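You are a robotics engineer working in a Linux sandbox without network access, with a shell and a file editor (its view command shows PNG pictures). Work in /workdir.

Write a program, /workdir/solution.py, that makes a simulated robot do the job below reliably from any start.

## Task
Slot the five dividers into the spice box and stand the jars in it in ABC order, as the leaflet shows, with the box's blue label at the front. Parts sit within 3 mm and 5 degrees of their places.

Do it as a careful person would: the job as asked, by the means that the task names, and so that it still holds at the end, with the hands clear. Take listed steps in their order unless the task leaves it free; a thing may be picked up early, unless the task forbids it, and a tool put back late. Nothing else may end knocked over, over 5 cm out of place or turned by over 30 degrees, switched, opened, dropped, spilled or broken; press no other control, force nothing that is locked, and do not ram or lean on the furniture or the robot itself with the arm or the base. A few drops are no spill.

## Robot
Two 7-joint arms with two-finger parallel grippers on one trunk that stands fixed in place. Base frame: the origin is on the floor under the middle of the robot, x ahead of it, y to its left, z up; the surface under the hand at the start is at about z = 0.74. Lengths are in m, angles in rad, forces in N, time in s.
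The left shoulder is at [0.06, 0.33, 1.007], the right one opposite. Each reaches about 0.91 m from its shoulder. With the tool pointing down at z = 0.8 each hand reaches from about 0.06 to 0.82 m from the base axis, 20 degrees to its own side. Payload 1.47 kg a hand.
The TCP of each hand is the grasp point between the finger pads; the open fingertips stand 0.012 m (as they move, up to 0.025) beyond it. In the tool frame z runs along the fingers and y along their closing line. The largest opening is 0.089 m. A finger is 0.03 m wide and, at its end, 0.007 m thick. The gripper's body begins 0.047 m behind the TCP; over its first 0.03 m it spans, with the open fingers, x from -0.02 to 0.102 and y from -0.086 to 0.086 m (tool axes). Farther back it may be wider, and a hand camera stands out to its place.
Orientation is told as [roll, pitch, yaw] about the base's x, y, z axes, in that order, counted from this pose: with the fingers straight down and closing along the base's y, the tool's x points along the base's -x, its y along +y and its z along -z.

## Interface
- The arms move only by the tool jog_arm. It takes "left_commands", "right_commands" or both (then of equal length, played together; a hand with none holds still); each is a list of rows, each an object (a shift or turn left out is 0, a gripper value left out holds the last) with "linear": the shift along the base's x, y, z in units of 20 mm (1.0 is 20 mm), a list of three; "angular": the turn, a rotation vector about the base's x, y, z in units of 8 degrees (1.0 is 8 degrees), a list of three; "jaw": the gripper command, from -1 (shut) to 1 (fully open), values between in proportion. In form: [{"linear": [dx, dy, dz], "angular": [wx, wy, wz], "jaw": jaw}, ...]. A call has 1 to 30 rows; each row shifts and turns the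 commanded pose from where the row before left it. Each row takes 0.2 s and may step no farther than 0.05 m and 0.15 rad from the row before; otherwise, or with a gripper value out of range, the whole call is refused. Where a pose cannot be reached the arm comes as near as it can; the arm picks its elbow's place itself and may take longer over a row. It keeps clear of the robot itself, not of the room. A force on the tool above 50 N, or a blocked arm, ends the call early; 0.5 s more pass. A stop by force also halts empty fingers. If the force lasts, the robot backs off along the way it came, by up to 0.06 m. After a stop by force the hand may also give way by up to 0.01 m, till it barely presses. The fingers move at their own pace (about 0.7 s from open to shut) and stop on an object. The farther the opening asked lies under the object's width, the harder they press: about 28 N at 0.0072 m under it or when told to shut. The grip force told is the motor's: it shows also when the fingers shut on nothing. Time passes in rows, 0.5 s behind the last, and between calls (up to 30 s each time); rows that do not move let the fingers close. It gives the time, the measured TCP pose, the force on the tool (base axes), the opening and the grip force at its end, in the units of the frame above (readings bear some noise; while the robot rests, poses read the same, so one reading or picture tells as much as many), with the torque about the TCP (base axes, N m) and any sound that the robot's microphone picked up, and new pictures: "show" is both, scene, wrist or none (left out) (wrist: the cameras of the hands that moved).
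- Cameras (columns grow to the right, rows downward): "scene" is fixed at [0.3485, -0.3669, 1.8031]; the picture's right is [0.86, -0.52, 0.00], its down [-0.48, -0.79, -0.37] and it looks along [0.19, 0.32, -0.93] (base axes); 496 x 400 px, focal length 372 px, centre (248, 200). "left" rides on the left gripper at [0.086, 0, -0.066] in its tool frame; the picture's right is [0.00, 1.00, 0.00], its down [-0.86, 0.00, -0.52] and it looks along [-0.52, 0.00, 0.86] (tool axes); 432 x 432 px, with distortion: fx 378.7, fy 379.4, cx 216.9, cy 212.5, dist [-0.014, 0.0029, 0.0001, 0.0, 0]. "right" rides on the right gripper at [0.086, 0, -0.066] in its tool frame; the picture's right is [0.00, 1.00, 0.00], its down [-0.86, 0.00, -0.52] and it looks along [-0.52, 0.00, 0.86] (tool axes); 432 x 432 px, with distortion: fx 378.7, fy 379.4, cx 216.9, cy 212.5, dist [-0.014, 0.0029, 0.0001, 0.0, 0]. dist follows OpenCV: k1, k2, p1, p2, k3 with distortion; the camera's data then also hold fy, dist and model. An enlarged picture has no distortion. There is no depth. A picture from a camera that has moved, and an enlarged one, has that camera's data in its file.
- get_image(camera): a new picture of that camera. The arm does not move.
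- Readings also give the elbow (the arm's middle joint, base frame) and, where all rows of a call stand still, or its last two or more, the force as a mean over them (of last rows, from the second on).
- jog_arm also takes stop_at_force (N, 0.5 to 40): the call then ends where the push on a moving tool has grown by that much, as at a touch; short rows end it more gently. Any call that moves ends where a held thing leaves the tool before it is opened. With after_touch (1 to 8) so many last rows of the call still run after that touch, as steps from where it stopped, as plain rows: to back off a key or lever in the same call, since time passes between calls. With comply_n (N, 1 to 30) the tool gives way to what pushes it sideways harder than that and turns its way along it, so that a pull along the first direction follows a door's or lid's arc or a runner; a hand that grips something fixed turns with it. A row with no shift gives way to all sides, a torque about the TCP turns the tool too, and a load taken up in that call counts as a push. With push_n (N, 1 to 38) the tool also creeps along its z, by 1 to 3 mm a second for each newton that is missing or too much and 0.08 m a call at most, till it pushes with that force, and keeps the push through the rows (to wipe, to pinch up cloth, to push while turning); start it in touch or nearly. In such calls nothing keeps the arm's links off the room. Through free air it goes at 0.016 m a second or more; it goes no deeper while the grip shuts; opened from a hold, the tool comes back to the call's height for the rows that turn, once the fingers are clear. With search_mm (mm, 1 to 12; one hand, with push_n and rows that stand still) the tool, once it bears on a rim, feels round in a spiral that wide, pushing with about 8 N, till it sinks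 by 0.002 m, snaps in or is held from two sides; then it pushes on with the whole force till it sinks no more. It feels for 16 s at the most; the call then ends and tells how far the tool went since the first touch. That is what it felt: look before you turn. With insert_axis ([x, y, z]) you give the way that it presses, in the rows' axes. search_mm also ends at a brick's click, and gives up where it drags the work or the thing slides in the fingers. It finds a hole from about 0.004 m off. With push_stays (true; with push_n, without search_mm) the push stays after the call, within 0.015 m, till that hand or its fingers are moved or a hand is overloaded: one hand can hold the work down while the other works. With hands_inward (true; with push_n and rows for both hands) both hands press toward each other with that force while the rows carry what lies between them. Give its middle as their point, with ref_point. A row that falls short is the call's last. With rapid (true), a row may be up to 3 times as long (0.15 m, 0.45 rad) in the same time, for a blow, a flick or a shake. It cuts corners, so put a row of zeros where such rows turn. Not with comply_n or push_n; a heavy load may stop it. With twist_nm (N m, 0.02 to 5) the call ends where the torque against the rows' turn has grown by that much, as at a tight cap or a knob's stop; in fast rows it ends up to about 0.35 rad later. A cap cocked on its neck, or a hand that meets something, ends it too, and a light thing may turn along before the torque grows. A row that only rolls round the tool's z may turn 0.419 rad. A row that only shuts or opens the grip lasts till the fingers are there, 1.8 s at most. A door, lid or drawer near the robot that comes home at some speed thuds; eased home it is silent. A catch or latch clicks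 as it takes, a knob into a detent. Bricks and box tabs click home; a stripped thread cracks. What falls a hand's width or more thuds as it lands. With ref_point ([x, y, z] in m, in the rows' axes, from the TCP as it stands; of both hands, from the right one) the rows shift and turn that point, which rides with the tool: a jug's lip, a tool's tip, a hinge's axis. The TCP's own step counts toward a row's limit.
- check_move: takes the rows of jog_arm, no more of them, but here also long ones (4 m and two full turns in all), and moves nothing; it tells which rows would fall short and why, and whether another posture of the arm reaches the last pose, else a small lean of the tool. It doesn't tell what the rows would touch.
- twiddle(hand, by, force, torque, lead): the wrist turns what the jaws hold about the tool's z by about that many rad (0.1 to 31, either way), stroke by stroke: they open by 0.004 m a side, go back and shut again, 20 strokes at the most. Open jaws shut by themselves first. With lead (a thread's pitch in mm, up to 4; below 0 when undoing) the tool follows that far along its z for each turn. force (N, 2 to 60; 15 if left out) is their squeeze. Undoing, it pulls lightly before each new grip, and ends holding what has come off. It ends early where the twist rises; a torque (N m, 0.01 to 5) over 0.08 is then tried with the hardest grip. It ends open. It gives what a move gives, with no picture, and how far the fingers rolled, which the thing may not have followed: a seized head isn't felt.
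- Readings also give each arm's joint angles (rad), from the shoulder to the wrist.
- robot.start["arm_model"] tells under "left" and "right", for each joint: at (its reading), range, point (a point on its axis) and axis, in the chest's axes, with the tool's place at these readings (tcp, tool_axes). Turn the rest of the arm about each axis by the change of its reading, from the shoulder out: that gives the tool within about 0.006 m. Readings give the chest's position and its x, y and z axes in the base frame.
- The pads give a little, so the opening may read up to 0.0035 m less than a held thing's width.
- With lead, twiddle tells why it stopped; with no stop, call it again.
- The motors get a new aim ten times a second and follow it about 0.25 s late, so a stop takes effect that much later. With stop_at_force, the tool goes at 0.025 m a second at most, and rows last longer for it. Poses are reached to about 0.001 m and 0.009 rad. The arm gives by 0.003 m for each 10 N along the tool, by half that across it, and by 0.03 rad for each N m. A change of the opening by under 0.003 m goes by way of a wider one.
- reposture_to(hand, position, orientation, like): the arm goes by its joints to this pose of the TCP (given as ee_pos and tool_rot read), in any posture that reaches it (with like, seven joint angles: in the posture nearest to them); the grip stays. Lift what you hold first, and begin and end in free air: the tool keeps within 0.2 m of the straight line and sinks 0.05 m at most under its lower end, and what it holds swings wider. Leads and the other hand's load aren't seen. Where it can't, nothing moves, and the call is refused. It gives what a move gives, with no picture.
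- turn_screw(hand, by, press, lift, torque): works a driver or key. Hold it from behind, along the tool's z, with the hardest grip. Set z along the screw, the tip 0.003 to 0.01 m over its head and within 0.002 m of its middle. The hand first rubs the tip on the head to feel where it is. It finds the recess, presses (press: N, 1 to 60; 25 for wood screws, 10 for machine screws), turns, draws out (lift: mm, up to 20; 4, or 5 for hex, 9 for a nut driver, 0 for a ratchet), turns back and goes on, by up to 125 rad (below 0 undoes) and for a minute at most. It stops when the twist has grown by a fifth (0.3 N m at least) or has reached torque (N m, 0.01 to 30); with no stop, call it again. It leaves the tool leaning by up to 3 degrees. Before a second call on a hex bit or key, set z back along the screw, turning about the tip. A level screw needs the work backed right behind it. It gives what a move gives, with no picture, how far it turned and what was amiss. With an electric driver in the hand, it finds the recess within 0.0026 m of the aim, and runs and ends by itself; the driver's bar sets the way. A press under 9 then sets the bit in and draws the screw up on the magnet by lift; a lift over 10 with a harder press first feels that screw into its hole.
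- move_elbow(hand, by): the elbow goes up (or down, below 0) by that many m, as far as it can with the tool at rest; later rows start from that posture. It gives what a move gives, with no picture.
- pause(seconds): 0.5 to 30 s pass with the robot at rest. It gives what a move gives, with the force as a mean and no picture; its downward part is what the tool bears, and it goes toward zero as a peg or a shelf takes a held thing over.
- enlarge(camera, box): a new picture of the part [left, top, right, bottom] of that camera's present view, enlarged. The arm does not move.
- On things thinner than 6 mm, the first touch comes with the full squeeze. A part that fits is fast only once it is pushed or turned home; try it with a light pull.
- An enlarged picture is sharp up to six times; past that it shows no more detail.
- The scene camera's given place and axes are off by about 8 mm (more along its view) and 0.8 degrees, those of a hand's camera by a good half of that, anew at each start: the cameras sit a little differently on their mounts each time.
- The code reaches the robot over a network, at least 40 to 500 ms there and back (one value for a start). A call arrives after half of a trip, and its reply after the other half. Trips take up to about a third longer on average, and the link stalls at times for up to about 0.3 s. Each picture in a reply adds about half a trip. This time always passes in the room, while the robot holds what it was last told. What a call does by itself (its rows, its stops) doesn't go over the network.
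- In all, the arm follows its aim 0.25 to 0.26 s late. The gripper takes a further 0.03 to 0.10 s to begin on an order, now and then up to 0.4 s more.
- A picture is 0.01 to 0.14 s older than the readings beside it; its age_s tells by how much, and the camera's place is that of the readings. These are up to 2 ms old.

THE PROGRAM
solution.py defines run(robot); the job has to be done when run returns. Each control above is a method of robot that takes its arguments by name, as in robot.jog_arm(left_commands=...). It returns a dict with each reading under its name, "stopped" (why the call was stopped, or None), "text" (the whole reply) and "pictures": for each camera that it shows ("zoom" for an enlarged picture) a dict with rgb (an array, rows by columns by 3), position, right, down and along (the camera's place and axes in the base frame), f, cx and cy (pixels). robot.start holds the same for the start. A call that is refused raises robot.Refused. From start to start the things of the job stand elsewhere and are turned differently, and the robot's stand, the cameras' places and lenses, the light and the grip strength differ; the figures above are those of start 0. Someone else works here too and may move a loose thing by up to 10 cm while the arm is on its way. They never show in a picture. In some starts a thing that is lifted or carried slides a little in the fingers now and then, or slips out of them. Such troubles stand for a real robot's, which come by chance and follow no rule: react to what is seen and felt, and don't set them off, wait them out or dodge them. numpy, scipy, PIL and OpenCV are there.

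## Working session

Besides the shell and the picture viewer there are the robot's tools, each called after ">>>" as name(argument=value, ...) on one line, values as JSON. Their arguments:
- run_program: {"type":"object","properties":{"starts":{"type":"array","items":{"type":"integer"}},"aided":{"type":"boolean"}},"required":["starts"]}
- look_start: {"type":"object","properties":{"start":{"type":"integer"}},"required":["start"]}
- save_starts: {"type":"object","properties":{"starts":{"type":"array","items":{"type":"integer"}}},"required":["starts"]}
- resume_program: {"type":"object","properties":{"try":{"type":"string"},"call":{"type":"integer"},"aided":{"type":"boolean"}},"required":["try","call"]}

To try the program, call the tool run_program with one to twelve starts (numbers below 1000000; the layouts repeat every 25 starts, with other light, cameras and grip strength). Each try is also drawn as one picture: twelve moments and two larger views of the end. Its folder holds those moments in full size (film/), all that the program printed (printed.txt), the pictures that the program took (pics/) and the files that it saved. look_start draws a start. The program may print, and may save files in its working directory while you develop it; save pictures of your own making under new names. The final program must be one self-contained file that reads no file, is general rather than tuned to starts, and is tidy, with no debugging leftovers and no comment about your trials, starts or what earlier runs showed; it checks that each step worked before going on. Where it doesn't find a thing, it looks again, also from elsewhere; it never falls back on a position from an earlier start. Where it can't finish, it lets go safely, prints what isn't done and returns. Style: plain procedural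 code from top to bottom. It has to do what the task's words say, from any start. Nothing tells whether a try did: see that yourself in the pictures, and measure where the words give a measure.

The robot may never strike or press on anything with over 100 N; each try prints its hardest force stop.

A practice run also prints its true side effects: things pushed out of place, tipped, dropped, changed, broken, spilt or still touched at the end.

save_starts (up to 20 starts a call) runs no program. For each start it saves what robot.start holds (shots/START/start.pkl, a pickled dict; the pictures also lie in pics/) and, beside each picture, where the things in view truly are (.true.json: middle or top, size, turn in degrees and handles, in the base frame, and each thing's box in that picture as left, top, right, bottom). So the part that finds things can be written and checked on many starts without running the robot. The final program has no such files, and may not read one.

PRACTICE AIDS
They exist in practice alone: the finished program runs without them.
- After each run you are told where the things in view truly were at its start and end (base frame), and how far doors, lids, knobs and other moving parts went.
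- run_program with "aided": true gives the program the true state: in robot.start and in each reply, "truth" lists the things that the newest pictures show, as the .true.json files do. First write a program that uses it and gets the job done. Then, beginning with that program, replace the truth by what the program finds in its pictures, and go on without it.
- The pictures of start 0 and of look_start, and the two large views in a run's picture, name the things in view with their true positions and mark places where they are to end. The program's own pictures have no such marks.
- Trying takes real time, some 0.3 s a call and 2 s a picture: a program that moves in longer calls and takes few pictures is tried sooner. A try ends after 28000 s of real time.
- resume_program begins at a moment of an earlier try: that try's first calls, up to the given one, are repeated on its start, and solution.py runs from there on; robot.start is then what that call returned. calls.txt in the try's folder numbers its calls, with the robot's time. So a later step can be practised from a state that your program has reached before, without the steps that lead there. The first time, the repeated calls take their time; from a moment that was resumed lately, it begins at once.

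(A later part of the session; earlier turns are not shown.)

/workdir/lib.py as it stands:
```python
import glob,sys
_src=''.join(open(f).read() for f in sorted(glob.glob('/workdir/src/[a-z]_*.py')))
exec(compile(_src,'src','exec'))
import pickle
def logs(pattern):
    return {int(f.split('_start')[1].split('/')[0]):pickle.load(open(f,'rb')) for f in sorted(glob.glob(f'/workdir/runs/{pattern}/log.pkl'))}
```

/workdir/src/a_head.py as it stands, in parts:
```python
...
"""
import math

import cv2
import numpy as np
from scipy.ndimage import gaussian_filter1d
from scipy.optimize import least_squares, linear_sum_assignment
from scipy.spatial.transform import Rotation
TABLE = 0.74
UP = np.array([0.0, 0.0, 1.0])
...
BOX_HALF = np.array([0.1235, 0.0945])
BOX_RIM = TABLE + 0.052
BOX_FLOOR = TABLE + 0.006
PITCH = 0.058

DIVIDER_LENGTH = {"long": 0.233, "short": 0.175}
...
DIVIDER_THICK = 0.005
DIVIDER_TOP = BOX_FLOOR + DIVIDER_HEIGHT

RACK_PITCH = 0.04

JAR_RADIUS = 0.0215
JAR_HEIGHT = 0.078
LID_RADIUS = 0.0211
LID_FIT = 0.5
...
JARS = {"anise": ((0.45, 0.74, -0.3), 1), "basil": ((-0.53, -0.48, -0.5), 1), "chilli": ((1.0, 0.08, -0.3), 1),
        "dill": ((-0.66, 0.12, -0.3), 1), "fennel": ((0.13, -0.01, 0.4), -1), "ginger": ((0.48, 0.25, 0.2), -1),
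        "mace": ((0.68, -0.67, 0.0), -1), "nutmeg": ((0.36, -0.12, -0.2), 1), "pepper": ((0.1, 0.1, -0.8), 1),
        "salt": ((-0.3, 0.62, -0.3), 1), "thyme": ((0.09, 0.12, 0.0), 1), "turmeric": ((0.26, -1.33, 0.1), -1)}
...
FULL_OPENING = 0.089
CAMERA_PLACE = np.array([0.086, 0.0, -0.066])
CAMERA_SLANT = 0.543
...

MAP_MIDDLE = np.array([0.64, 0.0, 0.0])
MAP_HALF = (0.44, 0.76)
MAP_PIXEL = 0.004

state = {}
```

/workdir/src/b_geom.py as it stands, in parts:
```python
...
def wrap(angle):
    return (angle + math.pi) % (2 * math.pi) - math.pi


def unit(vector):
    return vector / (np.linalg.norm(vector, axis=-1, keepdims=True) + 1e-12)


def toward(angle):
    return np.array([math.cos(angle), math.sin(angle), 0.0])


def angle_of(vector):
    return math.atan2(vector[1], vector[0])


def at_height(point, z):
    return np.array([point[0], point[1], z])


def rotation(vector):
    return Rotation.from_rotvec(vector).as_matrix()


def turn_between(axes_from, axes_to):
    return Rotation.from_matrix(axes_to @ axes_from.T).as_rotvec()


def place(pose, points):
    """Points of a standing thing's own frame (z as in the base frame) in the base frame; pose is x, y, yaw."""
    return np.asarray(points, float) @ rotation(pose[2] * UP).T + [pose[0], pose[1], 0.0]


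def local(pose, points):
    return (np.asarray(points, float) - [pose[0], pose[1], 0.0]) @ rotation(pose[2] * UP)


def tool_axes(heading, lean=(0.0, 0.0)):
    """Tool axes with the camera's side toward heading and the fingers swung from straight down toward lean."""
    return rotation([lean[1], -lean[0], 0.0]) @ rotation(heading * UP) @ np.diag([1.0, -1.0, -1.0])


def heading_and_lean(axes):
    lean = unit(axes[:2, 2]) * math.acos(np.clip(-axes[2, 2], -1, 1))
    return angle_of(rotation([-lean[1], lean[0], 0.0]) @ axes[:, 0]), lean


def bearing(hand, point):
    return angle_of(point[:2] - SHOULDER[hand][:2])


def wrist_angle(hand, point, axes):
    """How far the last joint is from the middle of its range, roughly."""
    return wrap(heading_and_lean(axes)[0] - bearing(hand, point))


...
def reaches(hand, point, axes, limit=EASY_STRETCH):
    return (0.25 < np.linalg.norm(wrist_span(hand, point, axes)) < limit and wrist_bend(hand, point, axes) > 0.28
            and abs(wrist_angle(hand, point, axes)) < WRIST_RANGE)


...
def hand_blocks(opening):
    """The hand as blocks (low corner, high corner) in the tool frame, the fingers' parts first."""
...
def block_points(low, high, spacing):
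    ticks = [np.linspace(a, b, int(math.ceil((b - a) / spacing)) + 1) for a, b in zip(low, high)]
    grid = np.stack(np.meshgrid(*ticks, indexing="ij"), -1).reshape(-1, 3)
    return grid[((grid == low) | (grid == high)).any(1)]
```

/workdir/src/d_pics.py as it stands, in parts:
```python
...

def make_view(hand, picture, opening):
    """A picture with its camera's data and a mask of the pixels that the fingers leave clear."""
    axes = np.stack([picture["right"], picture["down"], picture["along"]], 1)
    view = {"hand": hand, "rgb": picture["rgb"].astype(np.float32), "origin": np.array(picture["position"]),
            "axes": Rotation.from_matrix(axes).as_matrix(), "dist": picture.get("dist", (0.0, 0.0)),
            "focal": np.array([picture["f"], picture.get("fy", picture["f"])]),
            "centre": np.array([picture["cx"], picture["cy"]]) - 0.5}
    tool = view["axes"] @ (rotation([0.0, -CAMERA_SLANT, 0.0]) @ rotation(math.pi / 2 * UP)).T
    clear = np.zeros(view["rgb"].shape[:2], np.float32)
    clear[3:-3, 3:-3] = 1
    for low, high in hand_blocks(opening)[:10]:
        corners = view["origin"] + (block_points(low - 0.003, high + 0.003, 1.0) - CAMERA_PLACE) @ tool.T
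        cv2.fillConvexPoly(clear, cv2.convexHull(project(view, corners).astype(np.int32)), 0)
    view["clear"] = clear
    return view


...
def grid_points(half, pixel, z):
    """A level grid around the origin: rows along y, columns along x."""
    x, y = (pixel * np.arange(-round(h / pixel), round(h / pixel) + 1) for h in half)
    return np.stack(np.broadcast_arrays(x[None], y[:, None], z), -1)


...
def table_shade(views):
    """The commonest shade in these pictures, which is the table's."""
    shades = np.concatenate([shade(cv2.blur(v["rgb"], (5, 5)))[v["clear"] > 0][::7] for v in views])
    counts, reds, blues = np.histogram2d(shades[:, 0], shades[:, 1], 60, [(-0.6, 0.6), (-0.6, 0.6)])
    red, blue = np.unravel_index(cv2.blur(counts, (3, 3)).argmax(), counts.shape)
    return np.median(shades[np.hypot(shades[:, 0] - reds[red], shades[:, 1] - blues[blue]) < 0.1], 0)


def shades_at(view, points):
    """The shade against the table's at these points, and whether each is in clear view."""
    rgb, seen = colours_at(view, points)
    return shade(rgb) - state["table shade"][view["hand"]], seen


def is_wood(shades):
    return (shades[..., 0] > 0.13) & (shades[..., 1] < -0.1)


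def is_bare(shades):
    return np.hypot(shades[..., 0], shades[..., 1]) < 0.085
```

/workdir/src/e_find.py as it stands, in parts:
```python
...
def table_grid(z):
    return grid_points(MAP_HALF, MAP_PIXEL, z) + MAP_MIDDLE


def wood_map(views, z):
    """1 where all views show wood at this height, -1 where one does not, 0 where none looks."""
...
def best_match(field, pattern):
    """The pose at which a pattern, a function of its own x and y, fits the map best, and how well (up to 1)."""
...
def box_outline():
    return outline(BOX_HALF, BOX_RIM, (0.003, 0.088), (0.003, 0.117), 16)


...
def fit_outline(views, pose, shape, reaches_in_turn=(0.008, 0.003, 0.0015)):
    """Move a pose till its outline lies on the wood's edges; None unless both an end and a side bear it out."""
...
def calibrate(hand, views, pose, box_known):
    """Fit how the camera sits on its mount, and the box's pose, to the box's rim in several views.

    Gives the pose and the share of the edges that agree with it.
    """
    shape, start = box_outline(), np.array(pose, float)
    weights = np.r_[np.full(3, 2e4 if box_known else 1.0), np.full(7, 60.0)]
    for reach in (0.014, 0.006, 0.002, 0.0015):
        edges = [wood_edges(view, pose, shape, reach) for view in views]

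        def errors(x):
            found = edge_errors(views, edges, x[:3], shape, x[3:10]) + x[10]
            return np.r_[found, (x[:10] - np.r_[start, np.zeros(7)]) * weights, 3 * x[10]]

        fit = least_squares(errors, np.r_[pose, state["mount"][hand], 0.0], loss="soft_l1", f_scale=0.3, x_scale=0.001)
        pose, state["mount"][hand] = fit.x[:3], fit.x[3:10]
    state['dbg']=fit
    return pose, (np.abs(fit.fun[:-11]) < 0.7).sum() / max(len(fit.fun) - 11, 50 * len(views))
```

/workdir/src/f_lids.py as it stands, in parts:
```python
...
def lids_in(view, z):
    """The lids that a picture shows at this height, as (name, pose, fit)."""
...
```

```bash
cd /workdir && python - <<'E'
s=open('src/a_head.py').read()
s=s.replace("PITCH = 0.058\n","BOX_WALL = 0.01\nBOX_FRONT_YAW = -math.pi / 2\nPITCH = 0.058\n",1)
s=s.replace("RACK_PITCH = 0.04\n","""RACK_PITCH = 0.04
RACK_ORDER = ("short", "long", "short", "long", "short")
GROOVES = [("long", (0.0, PITCH / 2, 0.0)), ("long", (0.0, -PITCH / 2, 0.0)), ("short", (-PITCH, 0.0, math.pi / 2)),
           ("short", (0.0, 0.0, math.pi / 2)), ("short", (PITCH, 0.0, math.pi / 2))]
""")
s=s.replace("MAP_MIDDLE =","""TRAVEL_HEIGHT = 0.89
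JAR_OPENING = 0.055
DIVIDER_OPENING = 0.028

MAP_MIDDLE =""")
open('src/a_head.py','w').write(s)
s=open('src/b_geom.py').read()
s=s.replace('''def tool_axes(''','''def combine(pose, inner):
    """A pose given in a standing thing's frame, in the base frame."""
    return np.r_[place(pose, at_height(inner, 0))[:2], wrap(pose[2] + inner[2])]


def on_thing(pose, grasp, rise=0.0):
    """The tool pose for a grasp (point, axes) given in a standing thing's frame."""
    return place(pose, grasp[0]) + rise * UP, rotation(pose[2] * UP) @ grasp[1]


def shifted(tool, shift):
    return tool[0] + shift, tool[1]


def tool_axes(''',1)
open('src/b_geom.py','w').write(s)
E
cat > src/c_move.py <<'E'
# ---------------------------------------------------------------- moving

def reading(hand, name):
    return state["reply"][hand + "_" + name]


def tool_pose(hand):
    axes = Rotation.from_euler("xyz", reading(hand, "tool_rot")).as_matrix() @ np.diag([-1.0, 1.0, -1.0])
    return np.array(reading(hand, "ee_pos")), axes


def row(shift=(0.0, 0.0, 0.0), turn=(0.0, 0.0, 0.0)):
    return {"linear": [float(v) / 0.02 for v in shift], "angular": [math.degrees(v) / 8 for v in turn]}


def jog(hand, rows, **options):
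    """Play rows on one hand; gives why it was stopped, or None."""
    for first in range(0, len(rows), 30):
        part = {hand + "_commands": rows[first:first + 30]}
        state["reply"] = state["robot"].jog_arm(**part, **options)
        if state["reply"]["stopped"]:
            state["aim"][hand] = tool_pose(hand)
            break
    return state["reply"]["stopped"]


def leg(hand, start, goal, wrist, speed):
    """Tool poses, a row apart, from start to goal; the wrist stays within its range. Gives its last angle too."""
    (heading, lean), (_, goal_lean) = heading_and_lean(start[1]), heading_and_lean(goal[1])
    swing = wrap(bearing(hand, goal[0]) - bearing(hand, start[0]))
    turn = wrist_angle(hand, *goal) - wrist + swing
    if abs(wrap(turn)) < 0.2:
        turn = wrap(turn)
    upright = np.allclose(start[1][2], goal[1][2], atol=0.06)
    if upright:
        goal_lean = rotation(-turn * UP)[:2, :2] @ goal_lean
    angle = np.linalg.norm(goal_lean - lean) + abs(turn)
    steps = max(np.linalg.norm(goal[0] - start[0]) / (0.2 * speed), angle / 0.135, 1e-6)
    weights = np.ones(math.ceil(steps)) if steps < 2 else np.r_[0.35, 0.7, np.ones(math.ceil(steps) - 2), 0.7, 0.35]
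    poses = []
    for t in np.cumsum(weights) / weights.sum():
        swung = rotation(upright * t * turn * UP)[:2, :2] @ (lean + t * (goal_lean - lean))
        poses.append((start[0] + t * (goal[0] - start[0]), tool_axes(heading + t * turn, swung)))
    return poses, wrist + turn - swing


def route(hand, goals, speed):
    start = state["aim"][hand]
    joint = reading(hand, "joint angles")[6] * (1 if hand == "left" else -1)
    wrist = joint + wrap(wrist_angle(hand, *start) - joint)
    poses = [start]
    for goal in goals:
        more, wrist = leg(hand, poses[-1], goal, wrist, speed)
        poses += more
    return poses


def move(hand, goals, speed=0.2, opening=None, rest=0, **options):
    """Take the tool through the goals (point, axes); gives why it was stopped, or None."""
    poses = route(hand, goals, speed)
    rows = [row(b[0] - a[0], turn_between(a[1], b[1])) for a, b in zip(poses, poses[1:])]
    rows += [row() for _ in range(rest)]
    if opening is not None:
        rows[0]["jaw"] = 2 * opening / FULL_OPENING - 1
    state["aim"][hand] = poses[-1]
    return jog(hand, rows, **options)


def set_opening(hand, opening):
    jog(hand, [{"jaw": 2 * opening / FULL_OPENING - 1}])
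    return reading(hand, "gripper_width")


def miss(hand, goal):
    """How far the tool is from a pose, with its turn counted at a divider's length."""
    point, axes = tool_pose(hand)
    return np.linalg.norm(np.r_[goal[0] - point, 0.1 * turn_between(axes, goal[1])])


def settle(hand, goal, within=0.0008, tries=4):
    """Correct the tool's pose by its readings, since the joints stick a little; gives why it was stopped."""
    for attempt in range(tries):
        note('  settle', hand, attempt, (1000 * (goal[0] - tool_pose(hand)[0])).round(1), np.degrees(turn_between(tool_pose(hand)[1], goal[1])).round(2))  #dbg
        if miss(hand, goal) < within:
            break
        state["aim"][hand] = tool_pose(hand)
        if move(hand, [goal], rest=1):
            return state["reply"]["stopped"]
    state["aim"][hand] = goal
    return None


def travel(hand, goal, height=TRAVEL_HEIGHT, speed=0.2, opening=None):
    """Go to a tool pose by way of a safe height; gives why it was stopped, or None."""
    ends = state["aim"][hand], goal
    ways = [(at_height(point, height), axes) for point, axes in ends if point[2] < height - 0.002]
    stopped = move(hand, ways + [goal], speed, opening, rest=1)
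    if not stopped and miss(hand, goal) > 0.004:
        note('  travel missed', hand, goal[0].round(3), round(miss(hand, goal), 4), reading(hand, "joint angles"))  #dbg
        stopped = settle(hand, goal, 0.004, 2)
    return stopped


def park(hand):
    side = 1 if hand == "left" else -1
    goal = np.array([0.3, 0.55 * side, 1.05]), tool_axes(0.7 * side)
    if miss(hand, goal) > 0.02:
        travel(hand, goal, 0.95)
    joints = reading(hand, "joint angles")
    if joints[5] < 0 or abs(joints[4]) > 1.8:
        note('  reposture', hand, joints)  #dbg
        state["reply"] = state["robot"].reposture_to(hand=hand, position=goal[0].tolist(), orientation=[0.0, 0.0, 0.0],
                                                     like=state["first joints"][hand])
        state["aim"][hand] = tool_pose(hand)


def use(hand):
    """Get the other arm out of this one's way."""
    park("right" if hand == "left" else "left")


E
cat > src/g_room.py <<'E'
# ---------------------------------------------------------------- room for the hand

def prism(pose, half, top, radius=0.0):
    """An upright obstacle with a rectangular footprint, grown by a radius."""
    return [*pose, *half, radius, top]


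def box_prisms(box):
    walls = [prism(box, BOX_HALF, BOX_FLOOR)]
    for sign in (1, -1):
        x, y = sign * (BOX_HALF - BOX_WALL / 2)
        walls.append(prism(combine(box, (x, 0, 0)), (BOX_WALL / 2, BOX_HALF[1]), BOX_RIM))
        walls.append(prism(combine(box, (0, y, 0)), (BOX_HALF[0], BOX_WALL / 2), BOX_RIM))
    return walls


def rack_prisms():
    return [prism(state["rack"], (0.078, 0.092), TABLE + 0.022)]


def divider_prism(kind, pose):
    return prism(pose, (DIVIDER_LENGTH[kind] / 2, DIVIDER_THICK / 2), DIVIDER_TOP)


def cell(name):
    line, column = divmod(list(JARS).index(name), 4)
    return combine(state["box"], ((column - 1.5) * PITCH, (1 - line) * PITCH, 0.0))


def in_box(point, margin=0.0):
    return (np.abs(local(state["box"], at_height(point, 0))[:2]) < BOX_HALF + margin).all()


def lid_height(pose):
    return (BOX_FLOOR if in_box(pose) else TABLE) + JAR_HEIGHT


def jar_prism(pose):
    return prism(pose, (0.0, 0.0), lid_height(pose), JAR_RADIUS)


def obstacles(without=None):
    """All that stands on the table, but for the jar of that name or the racked divider of that number."""
    found = box_prisms(state["box"]) + rack_prisms()
    found += [divider_prism(kind, combine(state["box"], spot)) for kind, spot in state["fitted"]]
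    found += [divider_prism(RACK_ORDER[key], pose) for key, pose in state["racked"].items() if key != without]
    return found + [jar_prism(pose) for key, pose in state["jars"].items() if key != without]


def gaps(points, prisms):
    """The distance of each point (rows) from each prism (columns), roughly; below zero inside."""
    x, y, yaw, half_x, half_y, radius, top = np.array(prisms).T
    flat = (points[:, :1] - x + 1j * (points[:, 1:2] - y)) * np.exp(-1j * yaw)
    along, across = np.abs(flat.real) - half_x, np.abs(flat.imag) - half_y
    beside = np.hypot(np.maximum(along, 0), np.maximum(across, 0)) + np.minimum(np.maximum(along, across), 0)
    return np.maximum(beside - radius, points[:, 2:] - top)


def on_map(field, points):
    index = np.rint((points[..., :2] - MAP_MIDDLE[:2] + MAP_HALF) / MAP_PIXEL).astype(int)
    return field[np.clip(index[..., 1], 0, field.shape[0] - 1), np.clip(index[..., 0], 0, field.shape[1] - 1)]


@functools.lru_cache(maxsize=None)
def hand_points(opening):
    blocks = hand_blocks(opening)
    return np.concatenate([block_points(*block, 0.005 if k in (0, 5) else 0.012) for k, block in enumerate(blocks)])


def room(tool, opening, prisms):
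    """The hand's least distance from these obstacles, the table and the leaflet."""
    points = tool[0] + hand_points(opening) @ tool[1].T
    over_leaflet = 0.5 * (points[:, 2] - on_map(state["heights"], points)).min()
    low = points[points[:, 2] < 0.85]
    return min(over_leaflet, gaps(low, prisms).min()) if len(low) else over_leaflet


def map_table(views):
    """Note where the table's top is, and how high the leaflet stands, which leans back from its foot."""
    grid = table_grid(TABLE)
    bare, seen_any = False, False
    for view in views:
        shades, seen = shades_at(dict(view, rgb=cv2.blur(view["rgb"], (3, 3))), grid)
        bare, seen_any = bare | (seen & is_bare(shades)), seen_any | seen
    bare = binary_opening(bare, np.ones((5, 5)))
    known = gaps(grid.reshape(-1, 3) + UP * -1, obstacles()).min(1).reshape(bare.shape) < 0.03
    unknown = binary_opening(seen_any & ~bare & ~known, np.ones((12, 6)))
    behind_table = (np.cumsum(bare, axis=1) > 25) & (grid[..., 0] > 0.6)
    rise = 2.1 * MAP_PIXEL * np.cumsum(np.maximum.accumulate(unknown & behind_table, axis=1), axis=1)
    state["heights"] = TABLE + np.minimum(cv2.dilate(rise, np.ones((11, 3))), 0.28)
    state["surface"] = binary_closing(bare | known, np.ones((9, 9))) & (state["heights"] == TABLE)


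def free_spots(name, keep_clear=()):
    """Places on the table where a jar could wait, with room all round."""
    spots = table_grid(TABLE)[::5, ::5].reshape(-1, 3)
    spots = spots[on_map(binary_erosion(state["surface"], np.ones((25, 25))), spots)]
    return spots[gaps(spots - UP, obstacles(name) + list(keep_clear)).min(1) > JAR_RADIUS + 0.035]


E
cat > src/h_look.py <<'E'
# ---------------------------------------------------------------- looking

def look(hand, held=None):
    """A new view of this hand's camera; held is a block of the tool frame that hides a part of it."""
    picture = state["robot"].get_image(camera=hand)["pictures"][hand]
    view = make_view(hand, picture, reading(hand, "gripper_width"), held)
    keep(hand, picture, held)  #dbg
    return view


def view_pose(hand, target, distance, wrist=0.0, slant=(0.0, 0.0)):
    """A tool pose whose camera looks at the target with this slant, or as near to that as the arm can."""
    out = bearing(hand, target)
    for change in sorted(np.arange(-0.5, 0.9, 0.05), key=abs):
        for twist in (0.0, 0.5, -0.5, 1.0, -1.0):
            lean = np.array(slant) + change * toward(out)[:2]
            axes = tool_axes(out + wrist + twist, lean) @ rotation([0.0, CAMERA_SLANT, 0.0])
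            tool = target - distance * tool_axes(0, lean)[:, 2] - axes @ CAMERA_PLACE, axes
            if tool[0][2] > TRAVEL_HEIGHT and reaches(hand, *tool) and room(tool, FULL_OPENING, [FAR_AWAY]) > 0.012:
                return tool
    return None


def look_at(hand, target, distance, wrist=0.0, slant=(0.0, 0.0)):
    """Look at a target with the empty hand; gives a list with the view, which is empty if the arm can't."""
    goal = view_pose(hand, np.array(target, float), distance, wrist, slant)
    if goal is None:
        return []
    use(hand)
    travel(hand, goal, opening=FULL_OPENING)
    return [look(hand)]


def nearer_hand(point):
    return "left" if point[1] > 0 else "right"


def look_over(hand, spots):
    return [view for x, y in spots for view in look_at(hand, (x, y, TABLE), 0.56)]


def spot_box(views):
    score, pose = best_match(wood_map(views, BOX_RIM - 0.007), box_pattern)
    note('spot box', round(score, 2), pose.round(3))  #dbg
    return pose if score > 0.55 else None


def calibrate_hand(hand, views, box_known):
    """Calibrate a hand's camera on the box, which is looked at from several sides."""
    for distance in (0.32, 0.38, 0.44):
        middle = at_height(state["box"], BOX_RIM)
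        for wrist, slant in ((-2.0, 0.45), (0.0, 0.0), (2.0, 0.45)):
            views = views + look_at(hand, middle, distance, wrist, -slant * toward(bearing(hand, middle) + wrist)[:2])
        box, agreeing = calibrate(hand, views, state["box"], box_known)
        note('calibrated', hand, round(agreeing, 2), box.round(4), (1000 * state["mount"][hand]).round(1))  #dbg
        if agreeing > 0.6:
            state["box"] = box
            return views
        state["mount"][hand], box_known = np.zeros(7), False
        views = look_at(hand, middle, 0.56)
        box = spot_box(views)
        state["box"] = state["box"] if box is None else box
    raise RuntimeError(f"the {hand} camera could not be calibrated on the box")


def label_share(views, side):
    """How much of the label's place on a long wall (side: 1 or -1 along the box's y) is not wood; None if unseen."""
    grid = grid_points((0.052, 0.009), 0.003, 0)
    points = place(state["box"], np.dstack([grid[..., 0], grid[..., 2] + side * BOX_HALF[1], grid[..., 1] + 0.77]))
    normal = side * toward(state["box"][2] + math.pi / 2)
    shares = []
    for view in views:
        shades, seen = shades_at(view, points)
        if seen.mean() > 0.6 and unit(view["origin"] - points[3, 17]) @ normal > 0.22:
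            shares.append(1 - is_wood(shades)[seen].mean())
    return min(shares, default=None)


def find_label(views):
    """Turn the box's frame so that its y runs from the label's wall to the back."""
    for side in (-1, 1):
        normal = side * toward(state["box"][2] + math.pi / 2)
        wall = at_height(state["box"], 0.77) + BOX_HALF[1] * normal
        if label_share(views, side) is None:
            hand = nearer_hand(wall + 0.2 * normal)
            facing = wrap(angle_of(normal) - bearing(hand, wall))
            views = views + look_at(hand, wall, 0.33, np.clip(facing, -2.0, 2.0), -0.45 * normal[:2])
    front, back = (0.5 if share is None else share for share in (label_share(views, -1), label_share(views, 1)))
    note('label', front, back)  #dbg
    if abs(front - back) < 0.25:
        raise RuntimeError("the box's label was not found")
    if back > front:
        state["box"] = combine(state["box"], (0, 0, math.pi))


def measure_box(hand):
    """Look at the box from above and note its pose; if it has been moved, search for it. Gives the views."""
    guess = state["box"]
    for wrist in (0.0, 1.3, -1.3):
        views = look_at(hand, at_height(guess, BOX_RIM), 0.32, wrist)
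        pose = fit_outline(views, guess, box_outline()) if views else None
        if pose is not None:
            note('box', hand, (1000 * (pose - state["box"])).round(1))  #dbg
            state["box"] = pose
            return views
        pose = spot_box(look_at(hand, at_height(guess, BOX_RIM), 0.52, wrist))
        if pose is not None:
            guess = np.r_[pose[:2], guess[2] + wrap(2 * (pose[2] - guess[2])) / 2]
    raise RuntimeError("the box was not found")


def find_rack(views):
    """Note the rack's pose, and the dividers as standing in it."""
    for wrist in (0.0, 1.3, -1.3):
        field = wood_map(views, DIVIDER_TOP - 0.01)
        field[(np.abs(local(state["box"], table_grid(0))[..., :2]) < BOX_HALF + 0.012).all(-1)] = -1
        score, rack = best_match(field, rack_pattern)
        note('rack', round(score, 2), rack.round(3))  #dbg
        if score > 0.45:
            state["rack"] = rack
            state["racked"] = {k: combine(rack, (0, (k - 2) * RACK_PITCH, 0)) for k in range(len(RACK_ORDER))}
            return
        views = look_at(nearer_hand(rack), at_height(rack, TABLE), 0.5, wrist)
    raise RuntimeError("the dividers were not found")


def note_jars(views):
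    """Note the jars that these views show standing on the table; gives their names."""
    best = {}
    for view in views:
        for name, (pose, fit) in lids_in(view, TABLE + JAR_HEIGHT).items():
            if fit > best.get(name, 0) and not in_box(pose):
                best[name], state["jars"][name] = fit, pose
    return set(best)


def survey():
    """Find the box, the dividers, the jars and the free table, and calibrate both hand cameras."""
    views = {}
    for hand, spots in SURVEY_SPOTS.items():
        views[hand] = look_over(hand, spots)
        state["table shade"][hand] = table_shade(views[hand])
    state["box"] = spot_box(views["left"] + views["right"])
    if state["box"] is None:
        state["box"] = spot_box(look_over("left", [(0.6, 0.1)]) + look_over("right", [(0.6, -0.1), (0.6, -0.3)]))
    if state["box"] is None:
        raise RuntimeError("the box was not found")
    close = calibrate_hand("right", views["right"], False) + calibrate_hand("left", views["left"], True)
    find_label(close)
    find_rack(views["right"] + views["left"])
    note_jars(close)
    for x, y in ((0.55, 0.25), (0.78, 0.15), (0.78, 0.4), (0.5, 0.45), (0.45, 0.05)):
        if len(state["jars"]) < len(JARS):
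            note_jars(look_at("left", (x, y, TABLE), 0.42, 0.8))
    note('jars', {k: v.round(3).tolist() for k, v in state["jars"].items()})  #dbg
    map_table(close + views["right"] + views["left"])


E
python - <<'E'
s=open('/workdir/src/a_head.py').read()
s=s.replace("import math\n","import functools\nimport math\n")
s=s.replace("from scipy.ndimage import gaussian_filter1d","from scipy.ndimage import binary_closing, binary_erosion, binary_opening, gaussian_filter1d").replace("least_squares, linear_sum_assignment","least_squares")
s=s.replace("MAP_PIXEL = 0.004\n","""MAP_PIXEL = 0.004
SURVEY_SPOTS = {"left": [(0.52, 0.33), (0.78, 0.33), (0.78, 0.05)], "right": [(0.52, -0.05), (0.78, -0.2), (0.58, -0.38)]}
FAR_AWAY = [9.0] * 3 + [0.0] * 4
""")
open('/workdir/src/a_head.py','w').write(s)
s=open('/workdir/src/d_pics.py').read()
s=s.replace("def make_view(hand, picture, opening):","def make_view(hand, picture, opening, held=None):").replace("that the fingers leave clear","that the fingers and a held block leave clear")
s=s.replace("for low, high in hand_blocks(opening)[:10]:","for low, high in list(hand_blocks(opening)[:10]) + ([] if held is None else [held]):")
open('/workdir/src/d_pics.py','w').write(s)
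E
rm src/collect.py
cat > src/dbg.py <<'E'
import pickle
import time as _time
LOG = {'views': [], 'calls': []}
def note(*a):
    line = f"[{state['reply']['time_s']:.0f} c{len(LOG['calls'])} v{len(LOG['views'])}] " + ' '.join(str(x) for x in a)
    open('notes.txt', 'a').write(line + '\n')
def keep(hand, p, held):
    p = dict(p); p.update(hand=hand, held=held, opening=reading(hand, 'gripper_width'), tool=tool_pose(hand), q=reading(hand, 'joint angles'), time=state['reply']['time_s'], tag=sys._getframe(2).f_code.co_name + '<' + sys._getframe(3).f_code.co_name, snap=snapshot())
    LOG['views'].append(p)
def snapshot():
    import copy
    return copy.deepcopy({k: v for k, v in state.items() if k not in ('robot', 'reply', 'prints', 'heights', 'surface')})
class Proxy:
    def __init__(s, r): s.r = r; s.Refused = r.Refused; s.start = r.start
    def __getattr__(s, n):
        def f(**k):
            out = getattr(s.r, n)(**k)
            LOG['calls'].append((n, k, {a: b for a, b in out.items() if a != 'pictures'}))
            if out.get('stopped'): note('  STOP', n, out['stopped'][:110])
            return out
        return f
import sys
_run = run
def run(robot):
    np.set_printoptions(suppress=True, linewidth=200)
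    t0 = _time.time()
    try:
        _run(Proxy(robot))
    finally:
        LOG['state'] = {k: v for k, v in state.items() if k not in ('robot', 'reply', 'prints')}
        pickle.dump(LOG, open('log.pkl', 'wb'))
        note('real time', round(_time.time() - t0))
E
cat > build.py <<'E'
import glob,sys
src=''.join(open(f).read() for f in sorted(glob.glob('/workdir/src/[a-z]_*.py')))
if 'final' in sys.argv:
    src=''.join(l for l in src.splitlines(True) if not l.rstrip().endswith('#dbg')).rstrip()+'\n'
else:
    src+=''.join(open(f).read() for f in sys.argv[1:])+open('/workdir/src/dbg.py').read()
compile(src,'solution.py','exec'); open('/workdir/solution.py','w').write(src); print(len(src.splitlines()),'lines')
E
sed -i "s/    state\['dbg'\]=fit/    state['dbg']=fit  #dbg/" src/e_find.py; sed -i "s/\(    state\['dbg'\]=(peak.*\)/\1  #dbg/" src/f_lids.py; echo "note=lambda *a:print(*a)" >> lib.py
```

```text
(no output)
```

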